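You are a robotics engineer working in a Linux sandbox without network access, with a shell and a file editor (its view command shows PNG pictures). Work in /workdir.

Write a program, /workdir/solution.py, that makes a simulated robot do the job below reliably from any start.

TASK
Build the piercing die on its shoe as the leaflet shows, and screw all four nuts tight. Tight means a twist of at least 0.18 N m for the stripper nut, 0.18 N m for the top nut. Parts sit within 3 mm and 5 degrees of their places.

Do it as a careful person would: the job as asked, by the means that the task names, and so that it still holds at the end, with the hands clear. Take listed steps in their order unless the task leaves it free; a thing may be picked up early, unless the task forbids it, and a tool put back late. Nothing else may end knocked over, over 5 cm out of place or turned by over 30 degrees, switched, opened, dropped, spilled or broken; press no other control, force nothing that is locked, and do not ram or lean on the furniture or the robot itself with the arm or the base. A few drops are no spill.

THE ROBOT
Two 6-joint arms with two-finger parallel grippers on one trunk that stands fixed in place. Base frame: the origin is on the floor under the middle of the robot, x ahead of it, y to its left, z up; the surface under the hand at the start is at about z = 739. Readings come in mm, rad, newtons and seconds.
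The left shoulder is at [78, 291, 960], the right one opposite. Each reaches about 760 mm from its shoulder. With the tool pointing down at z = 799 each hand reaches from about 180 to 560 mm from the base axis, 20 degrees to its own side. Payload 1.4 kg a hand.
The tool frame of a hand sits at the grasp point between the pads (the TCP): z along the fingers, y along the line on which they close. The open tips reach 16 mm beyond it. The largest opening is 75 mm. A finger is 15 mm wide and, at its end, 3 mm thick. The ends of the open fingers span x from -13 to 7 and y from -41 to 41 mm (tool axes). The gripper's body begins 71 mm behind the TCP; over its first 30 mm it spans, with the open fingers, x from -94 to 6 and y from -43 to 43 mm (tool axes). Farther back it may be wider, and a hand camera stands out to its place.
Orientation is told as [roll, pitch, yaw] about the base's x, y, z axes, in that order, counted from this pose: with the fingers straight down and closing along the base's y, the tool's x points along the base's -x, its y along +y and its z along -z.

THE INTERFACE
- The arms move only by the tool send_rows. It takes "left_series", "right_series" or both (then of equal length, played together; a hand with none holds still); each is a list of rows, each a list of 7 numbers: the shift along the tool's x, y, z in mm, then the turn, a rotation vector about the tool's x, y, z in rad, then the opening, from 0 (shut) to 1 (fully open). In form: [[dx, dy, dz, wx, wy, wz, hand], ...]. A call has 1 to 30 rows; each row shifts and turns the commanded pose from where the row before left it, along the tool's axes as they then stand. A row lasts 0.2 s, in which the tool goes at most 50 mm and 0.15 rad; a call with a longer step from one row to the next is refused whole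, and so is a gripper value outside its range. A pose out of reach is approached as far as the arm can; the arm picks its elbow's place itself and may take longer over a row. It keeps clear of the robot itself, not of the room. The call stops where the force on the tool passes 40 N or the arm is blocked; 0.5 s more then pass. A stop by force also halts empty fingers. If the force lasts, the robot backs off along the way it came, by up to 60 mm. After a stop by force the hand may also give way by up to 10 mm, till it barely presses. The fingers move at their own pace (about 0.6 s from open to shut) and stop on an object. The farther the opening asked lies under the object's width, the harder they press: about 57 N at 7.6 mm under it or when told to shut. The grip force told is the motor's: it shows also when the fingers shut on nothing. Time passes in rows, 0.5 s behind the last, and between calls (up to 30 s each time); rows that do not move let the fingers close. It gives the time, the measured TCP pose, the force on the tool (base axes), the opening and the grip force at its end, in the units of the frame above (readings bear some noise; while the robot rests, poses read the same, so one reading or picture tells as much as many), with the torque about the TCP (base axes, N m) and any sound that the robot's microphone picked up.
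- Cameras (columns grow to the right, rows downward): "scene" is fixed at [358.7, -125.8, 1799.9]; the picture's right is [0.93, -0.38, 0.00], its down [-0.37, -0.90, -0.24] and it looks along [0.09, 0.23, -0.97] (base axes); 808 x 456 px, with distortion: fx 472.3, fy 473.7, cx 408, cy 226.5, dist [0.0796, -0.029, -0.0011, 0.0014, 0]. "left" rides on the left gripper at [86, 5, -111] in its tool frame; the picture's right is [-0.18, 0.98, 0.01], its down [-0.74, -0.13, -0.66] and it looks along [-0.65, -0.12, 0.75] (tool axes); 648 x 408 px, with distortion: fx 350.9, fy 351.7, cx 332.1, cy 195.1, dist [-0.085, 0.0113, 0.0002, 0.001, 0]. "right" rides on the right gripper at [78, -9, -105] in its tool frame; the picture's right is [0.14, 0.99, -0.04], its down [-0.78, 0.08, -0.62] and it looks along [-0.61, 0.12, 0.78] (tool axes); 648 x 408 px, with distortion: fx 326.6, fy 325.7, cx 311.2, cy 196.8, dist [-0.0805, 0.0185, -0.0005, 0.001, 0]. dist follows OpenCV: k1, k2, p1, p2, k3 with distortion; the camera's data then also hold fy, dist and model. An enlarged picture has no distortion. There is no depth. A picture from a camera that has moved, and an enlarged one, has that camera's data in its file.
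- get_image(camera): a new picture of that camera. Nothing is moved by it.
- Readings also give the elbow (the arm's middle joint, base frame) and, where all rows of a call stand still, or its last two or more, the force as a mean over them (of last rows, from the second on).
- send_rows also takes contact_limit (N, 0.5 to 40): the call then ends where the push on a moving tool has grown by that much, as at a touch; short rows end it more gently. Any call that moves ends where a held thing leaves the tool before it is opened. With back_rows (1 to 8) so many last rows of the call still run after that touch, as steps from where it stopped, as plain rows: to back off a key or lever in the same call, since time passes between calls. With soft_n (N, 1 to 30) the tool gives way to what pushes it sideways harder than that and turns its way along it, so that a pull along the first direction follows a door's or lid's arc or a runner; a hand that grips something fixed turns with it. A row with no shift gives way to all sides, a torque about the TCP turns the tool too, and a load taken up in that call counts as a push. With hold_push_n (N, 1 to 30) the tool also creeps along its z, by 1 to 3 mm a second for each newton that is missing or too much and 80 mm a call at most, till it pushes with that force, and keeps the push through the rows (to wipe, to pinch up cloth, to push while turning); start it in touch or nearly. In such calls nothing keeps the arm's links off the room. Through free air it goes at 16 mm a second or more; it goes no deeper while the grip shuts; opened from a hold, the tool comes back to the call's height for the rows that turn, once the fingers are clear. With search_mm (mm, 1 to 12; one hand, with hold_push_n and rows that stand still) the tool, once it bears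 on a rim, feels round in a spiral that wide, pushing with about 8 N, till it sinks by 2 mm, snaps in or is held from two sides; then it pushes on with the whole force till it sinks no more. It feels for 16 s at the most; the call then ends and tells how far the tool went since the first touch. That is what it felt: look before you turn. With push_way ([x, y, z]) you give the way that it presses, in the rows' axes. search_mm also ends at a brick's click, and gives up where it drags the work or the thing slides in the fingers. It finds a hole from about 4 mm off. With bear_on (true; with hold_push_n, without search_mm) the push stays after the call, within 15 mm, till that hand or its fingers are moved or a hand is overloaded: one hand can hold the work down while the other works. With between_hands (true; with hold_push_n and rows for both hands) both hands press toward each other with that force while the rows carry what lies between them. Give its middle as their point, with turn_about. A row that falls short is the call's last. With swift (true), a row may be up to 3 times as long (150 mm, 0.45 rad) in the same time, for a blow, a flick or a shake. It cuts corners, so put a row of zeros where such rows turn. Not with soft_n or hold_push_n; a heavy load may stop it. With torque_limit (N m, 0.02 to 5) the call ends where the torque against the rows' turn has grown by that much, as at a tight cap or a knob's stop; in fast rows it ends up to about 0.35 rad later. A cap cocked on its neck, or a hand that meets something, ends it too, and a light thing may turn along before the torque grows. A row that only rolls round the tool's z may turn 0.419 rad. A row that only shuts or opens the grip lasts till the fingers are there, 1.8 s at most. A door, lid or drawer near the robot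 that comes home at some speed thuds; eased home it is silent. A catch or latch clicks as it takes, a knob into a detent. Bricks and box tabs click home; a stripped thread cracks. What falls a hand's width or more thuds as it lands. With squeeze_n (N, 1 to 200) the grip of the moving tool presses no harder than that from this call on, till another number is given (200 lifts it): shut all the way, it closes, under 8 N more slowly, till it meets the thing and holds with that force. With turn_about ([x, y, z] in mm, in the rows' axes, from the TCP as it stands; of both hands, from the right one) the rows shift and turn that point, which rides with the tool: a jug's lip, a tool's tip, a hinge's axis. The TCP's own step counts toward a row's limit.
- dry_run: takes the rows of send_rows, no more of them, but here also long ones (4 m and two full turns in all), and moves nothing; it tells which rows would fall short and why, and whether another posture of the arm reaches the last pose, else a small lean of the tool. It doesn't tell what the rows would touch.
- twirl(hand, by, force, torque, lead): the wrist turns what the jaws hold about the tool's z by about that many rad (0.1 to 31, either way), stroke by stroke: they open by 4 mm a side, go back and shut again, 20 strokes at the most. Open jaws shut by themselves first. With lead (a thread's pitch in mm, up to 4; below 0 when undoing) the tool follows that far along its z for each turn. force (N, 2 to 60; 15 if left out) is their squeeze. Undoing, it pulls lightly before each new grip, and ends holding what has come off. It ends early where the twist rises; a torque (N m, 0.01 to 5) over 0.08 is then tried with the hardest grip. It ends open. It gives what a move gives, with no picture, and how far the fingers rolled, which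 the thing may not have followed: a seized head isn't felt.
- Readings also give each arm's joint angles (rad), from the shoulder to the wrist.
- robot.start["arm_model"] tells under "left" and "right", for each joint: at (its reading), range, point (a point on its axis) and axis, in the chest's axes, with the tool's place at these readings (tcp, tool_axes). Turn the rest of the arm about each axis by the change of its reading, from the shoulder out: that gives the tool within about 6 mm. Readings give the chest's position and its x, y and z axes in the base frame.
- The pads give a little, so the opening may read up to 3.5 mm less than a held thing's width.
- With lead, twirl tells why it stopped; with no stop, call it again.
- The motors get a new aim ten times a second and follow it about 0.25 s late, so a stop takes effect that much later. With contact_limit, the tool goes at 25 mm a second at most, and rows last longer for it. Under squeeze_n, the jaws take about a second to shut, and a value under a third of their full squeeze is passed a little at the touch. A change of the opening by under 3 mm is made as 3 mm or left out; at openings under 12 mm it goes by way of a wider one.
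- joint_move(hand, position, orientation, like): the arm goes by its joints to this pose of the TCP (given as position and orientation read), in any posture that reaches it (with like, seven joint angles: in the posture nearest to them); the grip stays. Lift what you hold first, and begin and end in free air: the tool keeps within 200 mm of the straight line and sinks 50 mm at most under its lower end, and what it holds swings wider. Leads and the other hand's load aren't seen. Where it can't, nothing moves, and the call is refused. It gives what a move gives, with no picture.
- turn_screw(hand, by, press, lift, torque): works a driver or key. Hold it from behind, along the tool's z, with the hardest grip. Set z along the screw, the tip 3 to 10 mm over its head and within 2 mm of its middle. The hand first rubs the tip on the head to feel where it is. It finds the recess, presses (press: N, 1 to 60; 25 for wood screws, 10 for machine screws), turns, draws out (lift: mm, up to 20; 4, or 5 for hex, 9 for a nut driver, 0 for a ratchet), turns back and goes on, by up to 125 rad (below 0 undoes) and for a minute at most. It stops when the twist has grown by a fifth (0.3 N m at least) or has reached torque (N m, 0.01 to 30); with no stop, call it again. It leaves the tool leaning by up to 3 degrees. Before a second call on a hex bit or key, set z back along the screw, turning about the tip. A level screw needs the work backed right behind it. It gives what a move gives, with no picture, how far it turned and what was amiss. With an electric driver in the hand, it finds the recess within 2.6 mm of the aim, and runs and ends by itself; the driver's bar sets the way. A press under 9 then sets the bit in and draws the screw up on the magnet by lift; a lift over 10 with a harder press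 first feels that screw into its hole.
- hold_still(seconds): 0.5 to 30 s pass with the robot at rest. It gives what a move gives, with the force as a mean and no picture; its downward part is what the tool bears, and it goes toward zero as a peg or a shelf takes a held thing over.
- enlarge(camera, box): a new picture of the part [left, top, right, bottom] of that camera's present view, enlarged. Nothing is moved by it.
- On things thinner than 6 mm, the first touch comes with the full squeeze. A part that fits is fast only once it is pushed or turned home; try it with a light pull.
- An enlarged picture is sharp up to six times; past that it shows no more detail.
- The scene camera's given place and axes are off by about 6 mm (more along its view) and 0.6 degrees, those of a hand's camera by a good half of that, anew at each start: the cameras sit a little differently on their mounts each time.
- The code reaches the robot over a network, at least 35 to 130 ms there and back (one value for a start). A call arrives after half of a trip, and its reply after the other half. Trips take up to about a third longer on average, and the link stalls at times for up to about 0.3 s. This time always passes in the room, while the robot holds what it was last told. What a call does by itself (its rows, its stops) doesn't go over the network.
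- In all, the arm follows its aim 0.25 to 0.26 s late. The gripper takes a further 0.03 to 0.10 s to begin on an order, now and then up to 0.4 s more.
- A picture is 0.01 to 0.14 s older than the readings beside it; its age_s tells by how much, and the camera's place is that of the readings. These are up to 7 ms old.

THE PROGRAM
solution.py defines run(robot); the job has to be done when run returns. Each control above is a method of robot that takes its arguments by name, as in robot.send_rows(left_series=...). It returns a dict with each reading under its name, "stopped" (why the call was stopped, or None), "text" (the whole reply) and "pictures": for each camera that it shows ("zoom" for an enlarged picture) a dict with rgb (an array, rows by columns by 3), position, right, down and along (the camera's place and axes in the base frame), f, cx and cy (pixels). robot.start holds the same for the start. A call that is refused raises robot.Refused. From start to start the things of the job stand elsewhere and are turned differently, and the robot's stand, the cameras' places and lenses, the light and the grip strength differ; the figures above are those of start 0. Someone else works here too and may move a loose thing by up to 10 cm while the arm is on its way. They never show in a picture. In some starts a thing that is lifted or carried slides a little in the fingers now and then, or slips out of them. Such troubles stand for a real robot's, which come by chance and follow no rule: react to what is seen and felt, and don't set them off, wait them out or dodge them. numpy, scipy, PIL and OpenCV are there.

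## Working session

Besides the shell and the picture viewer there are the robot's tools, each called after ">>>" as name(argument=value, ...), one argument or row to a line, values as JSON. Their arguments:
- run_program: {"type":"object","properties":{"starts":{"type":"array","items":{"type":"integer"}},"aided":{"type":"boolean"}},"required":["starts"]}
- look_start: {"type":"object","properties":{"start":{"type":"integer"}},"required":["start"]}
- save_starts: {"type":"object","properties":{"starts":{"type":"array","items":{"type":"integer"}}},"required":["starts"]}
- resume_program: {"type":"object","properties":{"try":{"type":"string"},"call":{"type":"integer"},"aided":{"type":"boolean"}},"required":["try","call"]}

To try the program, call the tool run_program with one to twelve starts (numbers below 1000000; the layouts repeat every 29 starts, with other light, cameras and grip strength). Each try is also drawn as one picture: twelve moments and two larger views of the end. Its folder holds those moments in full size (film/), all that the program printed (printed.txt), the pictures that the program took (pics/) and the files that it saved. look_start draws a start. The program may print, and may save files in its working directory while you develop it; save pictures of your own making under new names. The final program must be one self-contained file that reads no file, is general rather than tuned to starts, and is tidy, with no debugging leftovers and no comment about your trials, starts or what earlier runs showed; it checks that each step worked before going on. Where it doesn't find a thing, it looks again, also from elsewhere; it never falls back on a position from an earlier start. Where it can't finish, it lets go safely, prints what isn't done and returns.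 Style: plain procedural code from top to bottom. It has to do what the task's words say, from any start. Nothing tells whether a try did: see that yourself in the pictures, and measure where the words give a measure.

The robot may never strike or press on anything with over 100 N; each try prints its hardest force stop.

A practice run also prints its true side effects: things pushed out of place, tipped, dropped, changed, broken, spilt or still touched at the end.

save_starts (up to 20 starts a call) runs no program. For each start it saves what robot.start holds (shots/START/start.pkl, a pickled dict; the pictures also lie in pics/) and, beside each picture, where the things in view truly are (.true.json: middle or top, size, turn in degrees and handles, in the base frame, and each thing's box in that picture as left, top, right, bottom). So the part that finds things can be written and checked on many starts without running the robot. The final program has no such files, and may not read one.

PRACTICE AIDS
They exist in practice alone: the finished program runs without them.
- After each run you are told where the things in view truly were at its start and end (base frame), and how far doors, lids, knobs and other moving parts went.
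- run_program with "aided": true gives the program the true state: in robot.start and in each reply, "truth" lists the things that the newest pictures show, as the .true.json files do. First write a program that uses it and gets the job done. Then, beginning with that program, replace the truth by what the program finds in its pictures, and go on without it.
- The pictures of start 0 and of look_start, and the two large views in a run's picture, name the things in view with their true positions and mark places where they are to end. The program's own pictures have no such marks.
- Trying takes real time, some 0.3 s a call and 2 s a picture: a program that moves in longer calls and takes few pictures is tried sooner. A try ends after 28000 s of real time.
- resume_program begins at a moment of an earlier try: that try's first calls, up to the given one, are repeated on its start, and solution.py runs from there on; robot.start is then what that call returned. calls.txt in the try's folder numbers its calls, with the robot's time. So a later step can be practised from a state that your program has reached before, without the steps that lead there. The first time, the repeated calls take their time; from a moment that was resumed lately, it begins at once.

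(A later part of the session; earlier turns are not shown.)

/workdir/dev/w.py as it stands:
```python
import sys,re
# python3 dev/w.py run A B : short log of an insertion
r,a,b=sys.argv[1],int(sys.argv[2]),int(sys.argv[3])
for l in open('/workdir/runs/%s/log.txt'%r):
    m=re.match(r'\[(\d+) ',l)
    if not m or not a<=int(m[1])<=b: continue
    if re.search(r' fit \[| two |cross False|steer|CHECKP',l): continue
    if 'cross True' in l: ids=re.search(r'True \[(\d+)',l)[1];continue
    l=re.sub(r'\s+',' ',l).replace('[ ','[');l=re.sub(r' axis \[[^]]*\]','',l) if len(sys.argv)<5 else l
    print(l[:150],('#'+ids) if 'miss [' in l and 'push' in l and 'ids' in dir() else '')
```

```bash
cd /workdir && python3 dev/w.py 043_start28 990 1100 | cut -c1-230
```

```text
[992 1431] height 0.16 631 ERR [-0.1 -0.5 -0.1] tilt 0  
[995 1436] stroke 0.55 60 twist 0.460 F [-0.85 0.25 -0.02]  
[996 1438] tight  
[997 1440] travel left (411,93,904 y-90 t15) miss [-0.5 1.6 -1.6 0.3 0. -0.2]  
[1000 1440] height 0.01 635 ERR [-0.4 -0.4 -0.2] tilt 0  
[1000 1440] DONE top nut 36 wall 3632  
[1000 1440] FIT top nut -36  
[1000 1440] GRIP top nut(461,24,-0.0 y-0 l0) left cost 2.21 take (461,24,759 y-80 t5) give (394,159,855 y72 t5)  
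[1001 1443] travel left (461,24,798 y-80 t5) miss [-1.5 0.7 0.4 -0.2 0.5 -0.4]  
[1009 1449] gripped 24.0 of 25.03 top nut(465,25,2.2 y-0 l0)  
[1012 1457] travel left (393,159,878 y72 t4) miss [-0.9 -0.9 -1.8 0. 0.1 -0.3]  
[1014 1457] LOOKOUT (252,21,994 y40 t43) worker (392,158,877 y72 t4) cpu 0.05  
[1015 1461] travel right (252,21,994 y40 t43) miss [0.8 0.1 -2.9 -0.1 0.2 -0.3]  
[1019 1463] miss [1.1 1.5 -20.1 3.5 1.5 -1. ] push 0.0 ERR [-0.9 -1.4 2.8] tilt 2  #650
[1023 1466] miss [-1.6 -0.9 -9.3 2.3 1.9 -2.2] push 12.67 ERR [-0.3 -1.3 2. ] tilt 2  #656
[1027 1468] miss [0.1 2.5 -8.6 3.9 -0.2 -0.5] push 6.84 ERR [-0.4 -2.7 1.3] tilt 1  #662
[1031 1471] miss [-0.4 0.3 -6.1 -0.3 -3.8 0.7] push 8.49 ERR [0.8 -1. -1.2] tilt 2  #668
[1031 1471] WORK True 16  
[1031 1471] inserted  
[1032 1476] travel right (270,-430,968 y-29 t9) miss [-3.4 -1.2 1. -0.1 0.3 -0.3]  
[1036 1481] miss [-0.8 -0.4 -5.4 -2.7 -3.6 91.9] push -7.6 ERR [-0.3 0.4 -3.9] tilt 1  #668
[1037 1483] nut started  
[1040 1490] travel left (391,160,889 y90 t10) miss [-1.4 -2. -0.4 -0.1 -0. 0.1]  
[1046 1494] height 5.65 675 ERR [0.4 0. 0.4] tilt 0  
[1050 1502] stroke 4.01 30 twist 0.060 F [-0.81 -0.93 0.08]  
[1053 1507] height 4.77 676 ERR [1.2 0.1 -0.5] tilt 0  
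[1057 1516] stroke 4.01 30 twist 0.080 F [1.93 -1.96 1.01]  
[1060 1520] height 9.82 677 ERR [-0. 0.7 5.6] tilt 0  
[1064 1529] stroke 4.01 30 twist 0.070 F [0.8 -0.17 0.15]  
[1069 1534] RAISE height_on_axis Missing top nut at height_on_axis 406  
[1071 1536] TRUTH top nut [([399.0, 157.0, 849.0], 0), ([413.0, 88.0, 846.0], 0)]  
[1071 1536] SEEK top nut top nut(394,183,79.5 y153 l1)  
[1072 1540] travel left (394,203,903 y-10 t0) miss [1.8 0.8 0.9 0.3 -0.5 0.6]  
[1073 1540] cand top nut (407,91,92.8 y0 l1) w14 s1.000 (393,160,92.8 y-0 l0) w4 s1.000  
[1073 1540] lying [] 678  
[1074 1548] travel left (495,208,903 y-10 t10) miss [1.7 0.6 1.7 0.2 -0.4 -0. ]  
[1075 1548] lying [] 679  
[1076 1553] travel left (441,323,903 y-0 t0) miss [1. 1. 1. -0. 0.3 0.5]  
[1077 1553] lying [] 680  
[1078 1557] travel left (320,285,903 y-70 t0) miss [-1.8 -0.3 -1.2 -0. 0.4 0.1]  
[1079 1557] lying [] 681  
[1080 1565] travel left (283,278,903 y70 t0) miss [-2.2 -0.4 -0.9 0.1 -0.2 -0.2]  
[1081 1565] lying [] 682  
[1082 1573] travel left (293,140,903 y-80 t0) miss [-1.1 -1.4 0.1 -0.3 0.4 0.2]  
[1083 1573] lying [] 683  
[1084 1577] travel left (384,78,903 y-20 t5) miss [1.2 1.8 -0.1 -0. -0.1 0. ]  
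[1085 1577] cand top nut (411,93,92.8 y0 l0) w9 s1.000  
[1085 1577] lying [] 684  
[1086 1585] travel left (485,159,903 y-10 t10) miss [-0.1 3.6 0.3 0.2 -0.2 0.3]  
[1087 1585] lying [] 685  
[1088 1590] travel left (270,430,968 y29 t9) miss [-0.1 -2.2 1.4 -0. 0.4 -0.2]  
[1089 1594] travel right (257,-410,903 y70 t0) miss [-1.3 -0.2 -0.5 0.2 0.1 -0.4]  
[1090 1594] lying [] 686  
[1091 1600] travel right (251,-376,903 y-70 t5) miss [0.6 -0.3 -2.4 0.2 0.1 0.6]  
[1092 1600] lying [] 687  
[1093 1604] travel right (335,-396,903 y-10 t5) miss [2.2 -1.2 0.4 -0.1 -0.3 -0.1]  
[1094 1604] lying [] 688  
[1095 1607] travel right (419,-393,903 y-10 t10) miss [1.8 1.1 -0. 0. -0.3 -0. ]  
[1096 1607] lying [] 689  
[1097 1610] travel right (487,-374,903 y-20 t20) miss [-2.1 0.2 1.1 -0. 0.1 0. ]  
[1098 1610] lying [] 690  
[1099 1613] travel right (519,-240,903 y-0 t10) miss [2. 0.8 -0.2 0.2 -0.3 0.2]  
[1100 1613] lying [] 691  
```

```bash
cd /workdir; python3 dev/sh.py 3 043_start23 795 828 831 c1120 827 792 && cp tmp/a.png tmp/b.png; python3 dev/sh.py 3 043_start28 675 676 677 c1066 c1069 678; grep "^\[106[0-9] " runs/043_start28/log.txt | cut -c1-200
```

```text
[1060 1520]    height 9.82 677 ERR [-0.   0.7  5.6] tilt 0
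[1061 1522]    steer 1 [-0.8  0.2 -0.6  0.   0.1  0.4]
[1064 1529]   stroke 4.01 30 twist 0.070 F [ 0.8  -0.17  0.15]
[1069 1534] RAISE height_on_axis Missing top nut at height_on_axis 406
```

View /workdir/tmp/b.png

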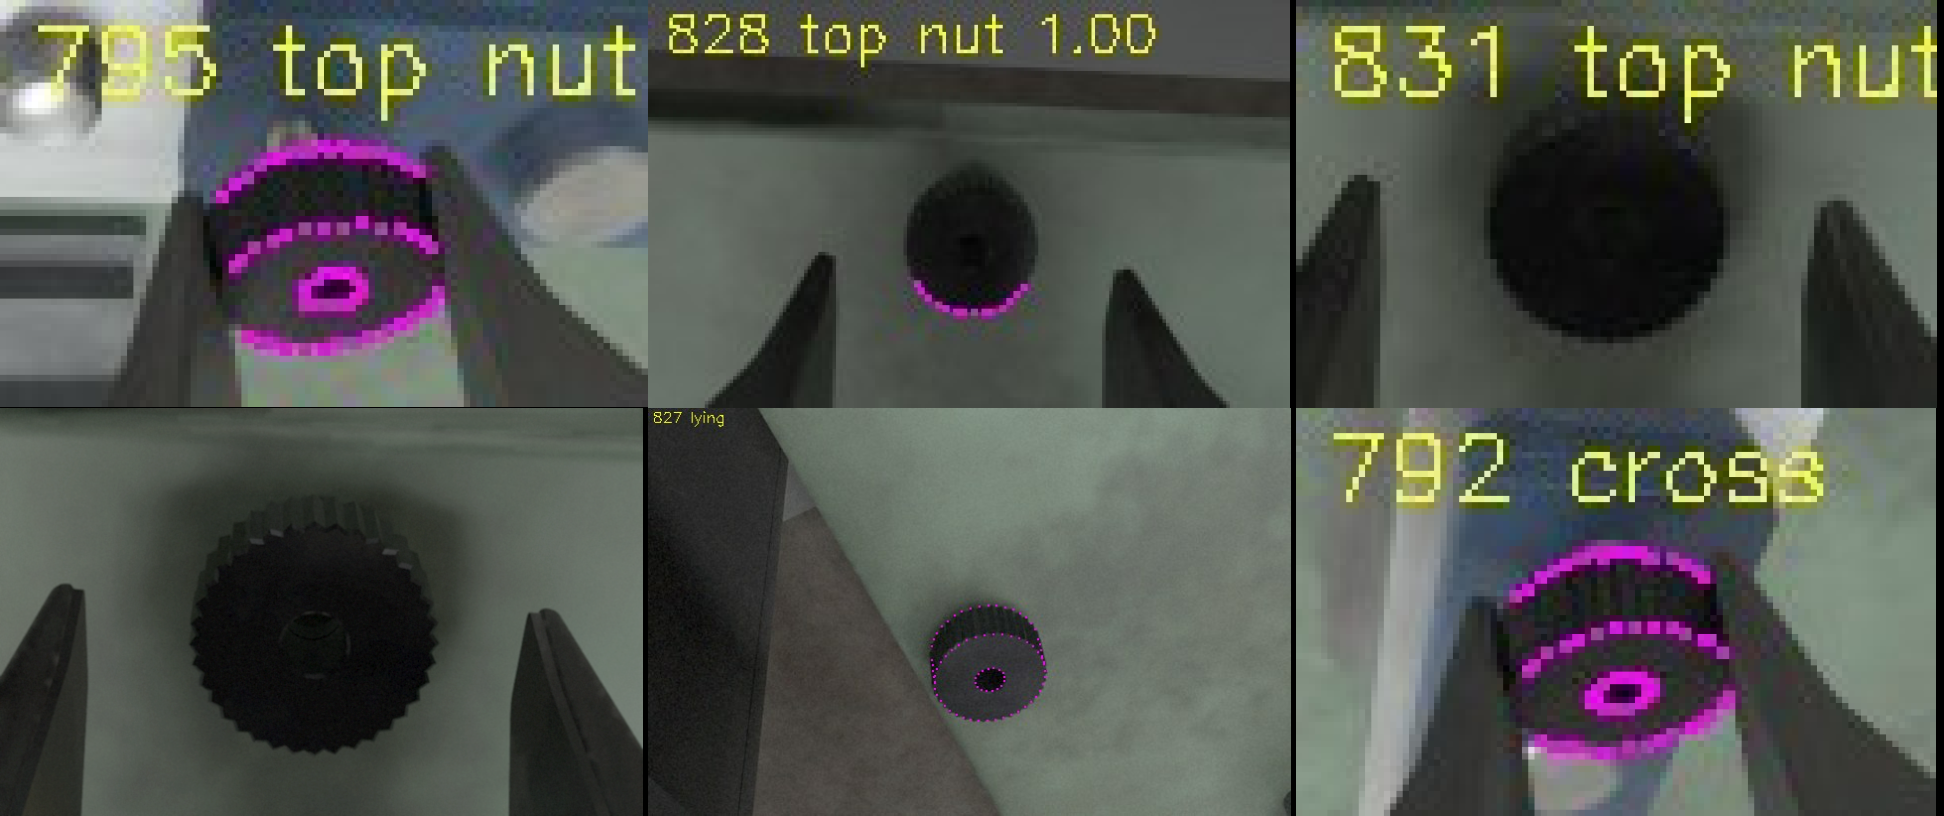

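View /workdir/tmp/a.png

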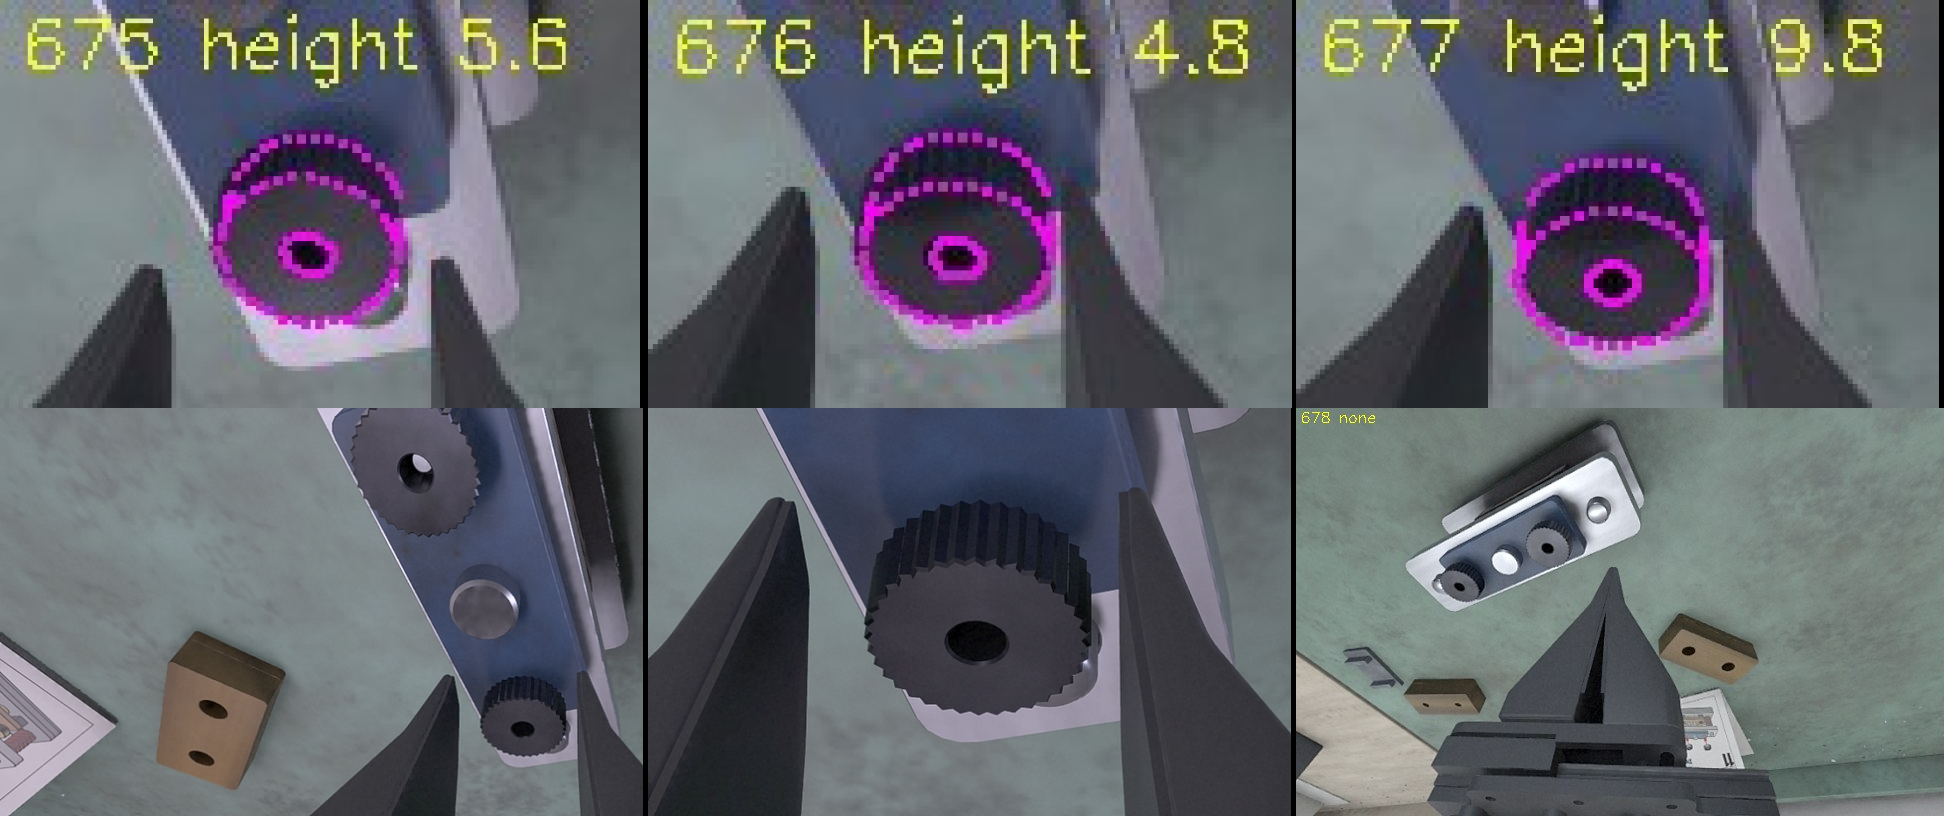

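```bash
cd /workdir && cat src/40_vision.py
```

```text
# ------------------------------------------------------------------ seeing

def camera_pose(picture):
    return frame(picture['position'], np.array([picture['right'], picture['down'], picture['along']]).T)


def make_view(picture, arm=None):
    """A picture without distortion, with the camera's true pose."""
    lens = np.array([[picture['f'], 0, picture['cx']], [0, picture.get('fy', picture['f']), picture['cy']], [0, 0, 1.]])
    rgb = picture['rgb']
    if 'dist' in picture:
        maps = cv2.initUndistortRectifyMap(lens, np.array(picture['dist'], float), None, lens, rgb.shape[1::-1], cv2.CV_32FC1)
        rgb = cv2.remap(rgb, *maps, cv2.INTER_CUBIC, borderMode=cv2.BORDER_REPLICATE)
    view = Record(rgb=rgb, lens=lens, pose=camera_pose(picture), hands=[], grey=np.ones(3), levels={})
    if arm:
        view.hands, view.grey = [(arm.pose, arm.opening)], np.median(arm.greys, 0)
        view.pose = arm.pose @ arm.mount @ inverse(arm.reading @ arm.told_mount) @ view.pose
    view.pose[:3, :3] = rotation(rotation_vector(view.pose))
    return view


def smoothed(view, blur):
    if blur not in view.levels:
        view.levels[blur] = cv2.GaussianBlur(view.rgb.astype(np.float32), (0, 0), .7 * blur)
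    return view.levels[blur]


def pixels(lens, points):
    return points[..., :2] / points[..., 2:] * np.diag(lens)[:2] + lens[:2, 2]


def sample(image, places):
    return cv2.remap(image, places.astype(np.float32), None, cv2.INTER_LINEAR, borderMode=cv2.BORDER_REPLICATE)


def whole_view(arm):
    return make_view(world.robot.get_image(camera=arm.hand)['pictures'][arm.hand], arm)


def look(arm, points):
    """An enlarged view of these points from the hand's camera; the whole picture if they are out of it."""
    height, width = arm.picture_size
    seen = carry(inverse(arm.pose @ arm.mount), points)
    seen[:, 2] = np.maximum(seen[:, 2], 5)
    spread = np.minimum((seen[:, :2] ** 2).sum(1) / seen[:, 2] ** 2, 1.5)
    seen[:, :2] *= (1 + arm.distortion[0] * spread + arm.distortion[1] * spread ** 2)[:, None]
    places = pixels(arm.lens, seen)
    middle = (places.min(0) + places.max(0)) / 2
    half = np.maximum(places.max(0) - middle, [width / 9, height / 9])
    box = np.clip(np.r_[middle - half, middle + half], 0, [width, height] * 2).astype(int)
    if min(box[2:] - box[:2]) < 30:
        return whole_view(arm)
    return make_view(world.robot.enlarge(camera=arm.hand, box=box.tolist())['pictures']['zoom'], arm)


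def red_outline(view, distance):
    """The view with only the redness left and the gaps closed between the coils of a spring at that distance."""
    red, green, blue = (smoothed(view, 2) / view.grey).transpose(2, 0, 1)
    redness = np.clip((red - np.maximum(green, blue) - 1.5 * np.maximum(green - blue, 0)) / (red + green + blue + 20) - .04, 0, .12)
    gap = 2 * int(2.2 * view.lens[0, 0] / distance) + 1
    closed = cv2.morphologyEx((1600 * redness).astype(np.uint8), cv2.MORPH_CLOSE, cv2.getStructuringElement(cv2.MORPH_ELLIPSE, (gap, gap)))
    return Record(**{**vars(view), 'rgb': np.dstack([closed] * 3), 'levels': {}})


def prepared(view, kind, distance):
    """The view made fit for finding the edges of a thing at that distance, without a spring's coils or a nut's knurls."""
    if SHAPES[kind].material == 'red':
        return red_outline(view, distance)
    shrink = distance / view.lens[0, 0] / .7
    if not kind.endswith('nut') or shrink > .9:
        return view
    lens = view.lens * [[shrink], [shrink], [1]] + np.outer([1, 1, 0], UP) * (shrink - 1) / 2
    rgb = cv2.resize(view.rgb, None, fx=shrink, fy=shrink, interpolation=cv2.INTER_AREA)
    return Record(**{**vars(view), 'rgb': rgb, 'lens': lens, 'levels': {}})


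def look_at(arm, thing, points):
    view = look(arm, points)
    return prepared(view, thing.kind, length(middle_of(thing) - view.pose[:3, 3]))


def outline(x, y, long, wide, radius, z, step):
    """Points round a rounded rectangle, anticlockwise, and the outline's direction at each."""
    points, ways = [], []
    count = max(3, round(radius * np.pi / 2 / step))
    for quarter, signs in enumerate(((1, 1), (-1, 1), (-1, -1), (1, -1))):
        centre = np.array([x + signs[0] * (long - radius), y + signs[1] * (wide - radius), z])
        angles = (quarter + (np.arange(count) + .5) / count) * np.pi / 2
        side = 2 * ((long, wide)[quarter % 2] - radius)
        straight = round(side / step / 1.5)
        along = np.r_[np.zeros(count), (np.arange(straight) + .5) / max(straight, 1) * side]
        angles = np.r_[angles, np.full(straight, (quarter + 1) * np.pi / 2)]
        ways.append(np.stack([-np.sin(angles), np.cos(angles), 0 * angles], 1))
        points.append(centre + radius * np.stack([np.cos(angles), np.sin(angles), 0 * angles], 1) + along[:, None] * ways[-1])
    return np.vstack(points), np.vstack(ways)


PRISM_FACES = np.array([[np.cos(a), np.sin(a), 0] for a in np.arange(16) * np.pi / 8] + [UP, -UP])


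def solid_hull(solid, grow):
    x, y, long, wide, radius, foot, top, chamfer = solid
    sides = PRISM_FACES[:16, :2]
    return PRISM_FACES, np.r_[sides @ [x, y] + abs(sides) @ [long - radius, wide - radius] + .98 * radius, top, -foot] + grow


def hand_hulls(opening):
    hulls = [(np.vstack([np.eye(3), -np.eye(3)]), np.array([9, 62, -61, 95, 62, 120.]))]
    for side in (1, -1):
        for (z0, front0, thick0), (z1, front1, thick1) in zip(FINGER[:3], FINGER[1:]):
            slope, taper = (front1 - front0) / (z1 - z0), (thick1 - thick0) / (z1 - z0)
            faces = np.array([[1, 0, 0], [-1, 0, slope], [0, -side, 0], [0, side, -taper], UP, -UP])
            limits = np.array([FINGER_BACK, slope * z0 - front0, -opening / 2, opening / 2 + thick0 - taper * z0, z0, -z1])
            hulls.append((faces, limits + length(faces)))
    return hulls


def hidden(points, eye, hulls):
    """Which points have one of the convex hulls between them and the eye."""
    covered = np.zeros(len(points), bool)
    for faces, limits in hulls:
        rates = (eye - points) @ faces.T
        rates[abs(rates) < 1e-9] = 1e-9
        reach = (limits - points @ faces.T) / rates
        covered |= np.where(rates < 0, reach, 0).max(1, initial=0) < np.where(rates > 0, reach, 1).min(1, initial=1)
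    return covered


def model_edges(form, eye, step):
    """Points on the edges of a shape that an eye sees, with the edges' directions, at nominal size."""
    parts = []
    for x, y, long, wide, radius, foot, top, chamfer in form.solids:
        points, ways = outline(x, y, long, wide, radius, foot, step)
        outward = np.cross(ways, UP)
        facing = (unit(eye - points) * outward).sum(1) > .1
        if form.plain:
            rim = points + (top - chamfer) * UP
            rim += chamfer * (UP - outward) * (((eye - rim) * (UP + outward)).sum(1) < 0)[:, None]
            upper, lower = facing != (eye[2] > top), facing != (eye[2] < foot)
            parts.append((rim[upper], ways[upper]))
        else:
            lower = facing | (eye[2] < foot)
            parts.append(outline(x, y, long - chamfer, wide - chamfer, radius - chamfer, top, step))
        parts.append((points[lower], ways[lower]))
        heights = np.arange(foot + step / 2, top - chamfer, step)
        for corner in {(sx * (long - radius), sy * (wide - radius)) for sx in (1, -1) for sy in (1, -1)}:
            sight = eye[:2] - [x, y] - corner
            for side in (1, -1) if length(sight) > 1.5 * radius else ():
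                angle = np.arctan2(sight[1], sight[0]) + side * np.arccos(radius / length(sight))
                outward = np.array([np.cos(angle), np.sin(angle)])
                if min(outward * corner) > -1e-6:
                    parts.append((np.r_[radius * outward + corner + [x, y], 0] + np.outer(heights, UP), np.outer(0 * heights + side, UP)))
    for x, y, diameter, z in form.holes:
        points, ways = outline(x, y, diameter / 2, diameter / 2, diameter / 2, z if eye[2] > 0 else 0, .7 * step)
        parts.append((points, -ways))
    points, ways = (np.vstack(group) for group in zip(*parts))
    seen = ~hidden(points, eye, [solid_hull(solid, -.15) for solid in form.solids])
    points[:, 2] += form.pitch * (np.arctan2(points[:, 1], points[:, 0]) / (2 * np.pi) % 1 - points[:, 2] / form.top)
    return points[seen], ways[seen]


def in_sight(view, points, others=()):
    """Which points lie in the picture, with neither the robot nor other things before them."""
    height, width = view.rgb.shape[:2]
    eye = view.pose[:3, 3]
    seen = carry(inverse(view.pose), points)
    places = pixels(view.lens, seen)
    clear = (seen[:, 2] > 10) & (places > 4).all(1) & (places < [width - 5, height - 5]).all(1)
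    blinds = [(pose, hand_hulls(opening), 0) for pose, opening in view.hands] + [(frame(), [solid_hull(TRUNK[0], 0)], 0)]
    middle = points.mean(0)
    spread = length(points - middle).max() / length(middle - eye)
    for other in others:
        size = np.hypot(other.shape.radius, other.shape.top / 2) * world.scale
        sight = middle_of(other) - eye
        if length(unit(sight) - unit(middle - eye)) < spread + size / length(sight):
            blinds.append((other.pose, [solid_hull(solid, .8) for solid in solids_of(other)], 3))
    for pose, hulls, gap in blinds:
        back = inverse(pose)
        ends = points + gap * unit(eye - points)     # a thing is not hidden by what it stands on
        clear[clear] = ~hidden(carry(back, ends[clear]), carry(back, eye), hulls)
    return clear


def visible_edges(view, thing, pose, others, step):
    """Points on the edges that a view shows of a thing, and their directions. Parts on the shoe help where it shows badly."""
    if thing.seat is not None:
        die = pose @ inverse(thing.seat)
        others = [other if other.seat is None else Record(**{**vars(other), 'pose': die @ other.seat}) for other in others]
    points, ways = model_edges(thing.shape, carry(inverse(pose), view.pose[:3, 3]) / world.scale, step)
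    points = points * world.scale
    clear = in_sight(view, carry(pose, points), others)
    points, ways = points[clear], ways[clear]
    if thing is world.shoe and (len(points) * step < 300 or len(view.hands) > 1):
        for part in fitted('stripper plate') + fitted('guide pillar'):
            more, along = visible_edges(view, part, pose @ part.seat, obstacles(part), step)
            points, ways = np.vstack([points, carry(part.seat, more)]), np.vstack([ways, along @ part.seat[:3, :3].T])
    return points, ways


def edge_pixels(view, pose, points, ways):
    """Where edge points fall in the picture, and the edges' normals there."""
    relative = inverse(view.pose) @ pose
    places = pixels(view.lens, carry(relative, points))
    along = unit(pixels(view.lens, carry(relative, points + .01 * ways)) - places)
    return places, along[:, ::-1] * [-1, 1]


def edge_shift(view, thing, pose):
    """How far, in mm, the edges that a view shows of a thing would move if it had another pose."""
    edges = visible_edges(view, thing, thing.pose, obstacles(thing), 2)
    (before, normals), (after, _) = edge_pixels(view, thing.pose, *edges), edge_pixels(view, pose, *edges)
    return abs(((after - before) * normals).sum(1)).max(initial=0) * length(middle_of(thing) - view.pose[:3, 3]) / view.lens[0, 0]


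def colours_of(view, thing):
    """The colours just inside a thing's edges, without glints."""
    places, normals = edge_pixels(view, thing.pose, *visible_edges(view, thing, thing.pose, [], 2))
    if len(places) < 20:
        return None
    per_mm = view.lens[0, 0] / length(thing.pose[:3, 3] - view.pose[:3, 3])
    colours = sample(smoothed(view, 1), (places - 2.5 * per_mm * normals)[None])[0]
    return colours[colours.max(1) <= max(235, np.percentile(colours.max(1), 20))]


def crossings(view, places, normals, reach):
    """Edges of the picture along each normal within reach (pixels): their offsets and how clear they are."""
    blur = int(np.clip(round(reach / 7), 1, 4))
    steps = np.arange(-np.ceil(reach / blur) - 1.5, np.ceil(reach / blur) + 1.6, .5) * blur
    lines = places[:, None] + steps[None, :, None] * normals[:, None]
    aside = normals[:, None, ::-1] * [blur, -blur]
    before, on, after = (sample(smoothed(view, blur), lines + side * aside) for side in (-1, 0, 1))
    profile = (before + on + after) / 3
    slope = length(profile[:, 2:] - profile[:, :-2])
    low, middle, high = slope[:, :-2], slope[:, 1:-1], slope[:, 2:]
    peak = (middle > low) & (middle >= high)
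    offsets = steps[2:-2] + peak * blur * .25 * (low - high) / np.minimum(low - 2 * middle + high, -1e-6)
    doubt = (1.5 + .05 * profile[:, 2:-2].mean(2)) ** 2 + 1.5 * length(after - before)[:, 2:-2] ** 2
    return offsets, peak * middle ** 2 / (middle ** 2 + doubt) * np.sqrt(middle / (middle.max(1, keepdims=True) + 1e-6))


def fit_edges(views, edges_in, pose, spread, reaches, expected, about, circular=False):
    """Draws a model's edges onto those of the pictures, from coarse to fine reaches (mm).

    spread is the uncertainty of the expected pose: shift and turn along the axes of the frame about.
    Gives the pose, the share of the edges that were found, their number and the pose's covariance.
    """
    mount = inverse(about) @ expected
    axes = mount[:3, :3]
    root = np.block([[axes, np.cross(mount[:3, 3], axes.T).T], [0 * axes, axes]]) / np.array(spread)[:, None]
    prior = root.T @ root
    prior[5, 5] += 1e8 * circular
    for reach in reaches:
        found = []
        for view in views:
            points, ways = edges_in(view, pose)
            if len(points) > 5:
                places, normals = edge_pixels(view, pose, points, ways)
                per_mm = view.lens[0, 0] / length(carry(pose, points.mean(0)) - view.pose[:3, 3])
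                span = max(2.5, reach * per_mm)
                found.append((view, points, places, normals, per_mm, span, *crossings(view, places, normals, span)))
        if not found:
            return Record(pose=expected, share=0., count=0, covariance=np.linalg.inv(prior))
        for narrow in np.geomspace(2, 6, 4):
            error = inverse(expected) @ pose
            matrix, vector = prior.copy(), -prior @ np.r_[error[:3, 3], rotation_vector(error)]
            support = []
            for view, points, places, normals, per_mm, span, offsets, clarity in found:
                relative = inverse(view.pose) @ pose
                seen = carry(relative, points)
                misses = offsets - ((pixels(view.lens, seen) - places) * normals).sum(1)[:, None]
                weights = clarity * np.exp(-.5 * (misses / max(.5, span / narrow)) ** 2)
                total = weights.sum(1)
                slopes = normals * np.diag(view.lens)[:2]
                slopes = np.c_[slopes, -(slopes * seen[:, :2]).sum(1) / seen[:, 2]] / seen[:, 2:] @ relative[:3, :3]
                jacobian = np.c_[slopes, np.cross(points, slopes)]
                trust = total / (total + .15) / (.4 ** 2 + (.2 * per_mm) ** 2 + (.5 * span / narrow) ** 2)
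                matrix += jacobian.T @ (jacobian * trust[:, None])
                vector += jacobian.T @ (trust * (weights * misses).sum(1) / (total + 1e-9))
                support.append(np.minimum(1.5 * total, 1))
            step = np.linalg.solve(matrix, vector)
            pose = pose @ frame(step[:3], rotation(step[3:]))
    support = np.concatenate(support)
    return Record(pose=pose, share=support.mean(), count=len(support), covariance=np.linalg.inv(matrix))


def fit_thing(views, thing, spread, reaches=(3, 1.5, .8), start=None, about=None):
    """Fits a thing's pose; spread counts along the base's axes at the thing's foot unless another frame is given."""
    others = obstacles(thing)
    step = 1.5 if thing.shape.radius < 30 else 2.5
    start, about = thing.pose if start is None else start, frame(thing.pose[:3, 3]) if about is None else about
    turns, reaches = (np.arange(10) * np.pi / 5, (6, 3, 1.3)) if thing.shape.pitch else ([0], reaches)
    edges_in = lambda view, pose: visible_edges(view, thing, pose, others, step)
    fits = [fit_edges(views, edges_in, start @ turn, spread, reaches, thing.pose @ turn, about, thing.shape.circular)
            for turn in (upright((0, 0, 0), yaw) for yaw in turns)]
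    found = max(fits, key=lambda fit: fit.share)
    if thing.shape.circular:
        found.pose = found.pose @ upright((0, 0, 0), -yaw_of(inverse(thing.pose) @ found.pose))
    return found


def edge_field(image):
    """The direction of the picture's edges as a doubled angle, of length 1 where they are clear."""
    across, down = (cv2.Sobel(image, cv2.CV_32F, *order, scale=1 / 8) for order in ((1, 0), (0, 1)))
    xx, yy, xy = ((a * b).sum(2) for a, b in ((across, across), (down, down), (across, down)))
    return np.dstack([xx - yy, 2 * xy]) / (xx + yy + (1.5 + .05 * image.mean(2)) ** 2)[..., None]


def doubled(normals):
    return np.stack([normals[:, 0] ** 2 - normals[:, 1] ** 2, 2 * normals[:, 0] * normals[:, 1]], 1).astype(np.float32)


def search_picture(view, thing, reach, rolls=(0,), depths=(1,), grain=None):
    """The pose, shifted across the line of sight by up to reach, at which a thing's edges match best."""
    grain = grain or (.5 if thing.shape.radius < 30 else .8)
    eye = view.pose[:3, 3]
    sight = middle_of(thing) - eye
    shrink = min(1., length(sight) / view.lens[0, 0] / grain)
    small = cv2.resize(view.rgb, None, fx=shrink, fy=shrink, interpolation=cv2.INTER_AREA).astype(np.float32)
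    span = int(reach * shrink * view.lens[0, 0] / length(sight)) + 1
    field = cv2.GaussianBlur(edge_field(cv2.GaussianBlur(small, (0, 0), .6)), (0, 0), 1)
    field = np.pad(field, ((2 * span,) * 2, (2 * span,) * 2, (0, 0)))
    points, ways = visible_edges(view, thing, thing.pose, obstacles(thing), 3 * grain)
    best, best_pose = 0, thing.pose
    for roll in rolls:
        for depth in depths:
            pose = shifted(turned(thing.pose, roll * unit(sight), eye), (depth - 1) * sight)
            places, normals = edge_pixels(view, pose, points, ways)
            scores = np.zeros((2 * span + 1,) * 2, np.float32)
            for (column, row), way in zip(((places + .5) * shrink).astype(int) + span, doubled(normals)):
                if 0 <= column < small.shape[1] + 2 * span and 0 <= row < small.shape[0] + 2 * span:
                    scores += field[row:row + 2 * span + 1, column:column + 2 * span + 1] @ way
            if scores.max() > best:
                offset = (np.array(np.unravel_index(scores.argmax(), scores.shape))[::-1] - span) / shrink
                ray = view.pose[:3, :3].T @ sight
                ray = view.pose[:3, :3] @ (ray / ray[2] + np.r_[offset / view.lens[0, 0], 0])
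                best, best_pose = scores.max(), turned(pose, np.cross(unit(sight), unit(ray)), eye)
    return best_pose
```

```bash
cd /workdir && python3 dev/w.py 043_start24 1365 1500 | cut -c1-190 | grep -v travel; python3 dev/w.py 043_start106 480 535 | cut -c1-190
```

```text
[1369 1847] gripped 23.8 of 24.64 top nut(512,229,-0.8 y0 l0)  
[1374 1853] LOOKOUT (427,-149,949 y110 t43) worker (364,-30,873 y57 t4) cpu 0.09  
[1379 1861] miss [-0. -1. -14.3 0.1 -1.1 0. ] push 0.0 ERR [0.3 1.4 -0.5] tilt 2  #771
[1384 1864] miss [-0.2 -0.4 -5.1 1.6 -2.2 0.6] push 8.95 ERR [0.4 0.2 -0.7] tilt 0  #777
[1384 1864] WORK True 9  
[1384 1864] inserted  
[1389 1876] miss [-1. 0.6 -4.6 -0.3 -1.4 92. ] push -7.92 ERR [0.9 -1.2 -2.2] tilt 1  #777
[1390 1877] nut started  
[1399 1894] height 4.61 784 ERR [0.1 -0.6 -1.2] tilt 0  
[1403 1903] stroke 4.19 30 twist 0.060 F [2.22 1.73 -0.88]  
[1406 1908] height 3.77 785 ERR [0.1 -0.8 -1. ] tilt 0  
[1409 1915] stroke 4.19 30 twist 0.040 F [1.2 0.95 -0.91]  
[1412 1920] height 3.57 786 ERR [0.1 -0.7 -0.2] tilt 0  
[1415 1928] stroke 4.19 30 twist 0.000 F [2.29 1.8 -0.64]  
[1418 1933] height 2.67 787 ERR [-0. -0.4 -1.1] tilt 0  
[1421 1941] stroke 4.19 30 twist 0.040 F [1.93 1.56 -0.85]  
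[1424 1945] height 1.86 788 ERR [-0. -0.3 -0.9] tilt 0  
[1428 1954] stroke 4.19 30 twist 0.040 F [1.78 1.81 -0.51]  
[1431 1959] height 1.88 789 ERR [0.1 -0.6 -0.9] tilt 0  
[1434 1966] stroke 4.19 30 twist 0.070 F [2.22 1.75 -0.47]  
[1437 1971] height 0.74 790 ERR [0. -0.2 -1. ] tilt 0  
[1440 1979] stroke 4.19 30 twist 0.060 F [2.38 1.56 -0.27]  
[1443 1981] height 2.59 791 ERR [1.1 -0.1 1.8] tilt 0  
[1447 1986] stroke 0.55 60 twist 0.090 F [2.82 1.12 2.41]  
[1450 1991] height -0.29 792 ERR [0.1 0.5 -1.1] tilt 0  
[1454 1998] ! send_rows stopped in row 14 (right hand): the held thing left the tool; the commanded pose is now the measured one {'stopped in row 14 ( 
[1455 1999] stroke 4.19 30 twist 0.000 F [-0.73 -0.23 0.59]  
[1458 2001] height 1.64 793 ERR [-0.1 0. -0.1] tilt 2  
[1462 2007] RAISE screw_down Unfinished the fingers do not get round the top nut at screw_down 504  
[1462 2007] FIT top nut 36  
[1464 2010] FIND_DIE punch plate  
[1466 2014] match_die True punch plate(352,-62,68.9 y179 l0) 836 cpu 0.49  
[1467 2014] RAISE fit_part Missing top nut at locate 78  
[1468 2014] TRUTH top nut [([314.0, -51.0, 844.0], 0), ([384.0, -51.0, 844.0], 0)]  
[1468 2014] SEEK top nut top nut(358,-36,96.1 y-22 l1)  
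[1470 2017] cand top nut (387,-62,94.4 y-0 l1) w18 s1.000 (318,-60,93.4 y0 l1) w14 s1.000  
[1470 2017] lying ['top nut(318,-60,93.4 y0 l1)'] 840  
[1472 2026] cand top nut (318,-62,93.3 y-0 l1) w12 s1.000 (325,-65,84.3 y0 l0) w6 s1.000 (308,-56,107.9 y-0 l1) w6 s1.000  
[1472 2026] lying ['top nut(318,-62,93.3 y-0 l1)'] 841  
[1472 2026] SEEK found top nut(319,-62,93.3 y-0 l0)  
[1472 2026] FIT top nut 36  
[1481 2041] height 0.59 851 ERR [0.4 -0.1 -0.2] tilt 0  
[1485 2050] stroke 4.19 30 twist 0.230 F [-0.17 -0.72 -0.28]  
[1488 2052] height 0.81 852 ERR [0.6 0.9 0. ] tilt 0  
[1492 2058] stroke 0.55 60 twist 0.330 F [1.33 0.71 -0.38]  
[1495 2059] height 0.69 853 ERR [0.5 -0.1 -0.1] tilt 0  
[1498 2064] stroke 0.55 60 twist 0.280 F [1.25 0.6 -0.27]  
[482 731] miss [1.2 -1.3 -5.6 -0.5 -0.7 -0.5] push 3.42 ERR [-1.9 0.8 -1.2] tilt 0  
[485 733] miss [0.8 -0.7 -6.3 -0.2 -0.5 -0.2] push 2.73 ERR [-1.4 1.2 -0.4] tilt 0  
[488 736] miss [1. -0.9 -6.6 -0.4 -0.5 -0.2] push 4.31 ERR [-1.7 0.4 -0.2] tilt 1  
[491 739] miss [0.7 -0.3 -7. -2. -0.9 -0.3] push 5.0 ERR [-1.4 0.6 -0.8] tilt 6  
[491 739] WORK True 18  
[491 739] inserted  
[495 745] miss [-0.2 -0. -6.5 -0.3 -0.3 91.3] push -2.02 ERR [-0.5 0.6 -0.2] tilt 0  
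[496 746] nut started  
[499 755] travel right (270,-430,970 y-29 t9) miss [-0.7 0.7 -0.6 0. 0.2 -0.1]  
[500 759] travel left (258,185,831 y100 t10) miss [-2.3 -0.5 -0.2 0.1 0.6 -0.1]  
[505 762] height 6.5 224 ERR [-0.5 0.6 -0.2] tilt 0  
[508 770] ! send_rows None {'left hand out of reach, approached as far as the arm can': "row 22 (row 22: the arm would meet the robot's body; short by 
[509 771] stroke 4.54 30 twist 0.200 F [1.47 -2.33 2.11]  
[512 772] height 5.25 225 ERR [0.4 0.4 -1.5] tilt 0  
[515 776] ! send_rows None {'left hand out of reach, approached as far as the arm can': "row 4 (row 4: the arm would meet the robot's body; short by 0 
[516 777] stroke 0.55 60 twist 0.060 F [2.38 -0.74 -3.15]  
[519 782] height 5.29 226 ERR [-1. 0.6 -1.4] tilt 0  
[523 790] ! send_rows None {'left hand out of reach, approached as far as the arm can': "row 22 (row 22: the arm would meet the robot's body; short by 
[524 791] stroke 4.54 30 twist 1.170 F [2.92 -2.08 0.18]  
[527 793] height 5.18 227 ERR [0.2 0.4 -0.5] tilt 0  
[530 796] ! send_rows None {'left hand out of reach, approached as far as the arm can': "row 4 (row 4: the arm would meet the robot's body; short by 0 
[531 797] stroke 0.55 60 twist 0.880 F [2.06 -2.57 -1.09]  
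[534 799] height 5.08 228 ERR [0.4 0.4 -0.6] tilt 0  
```

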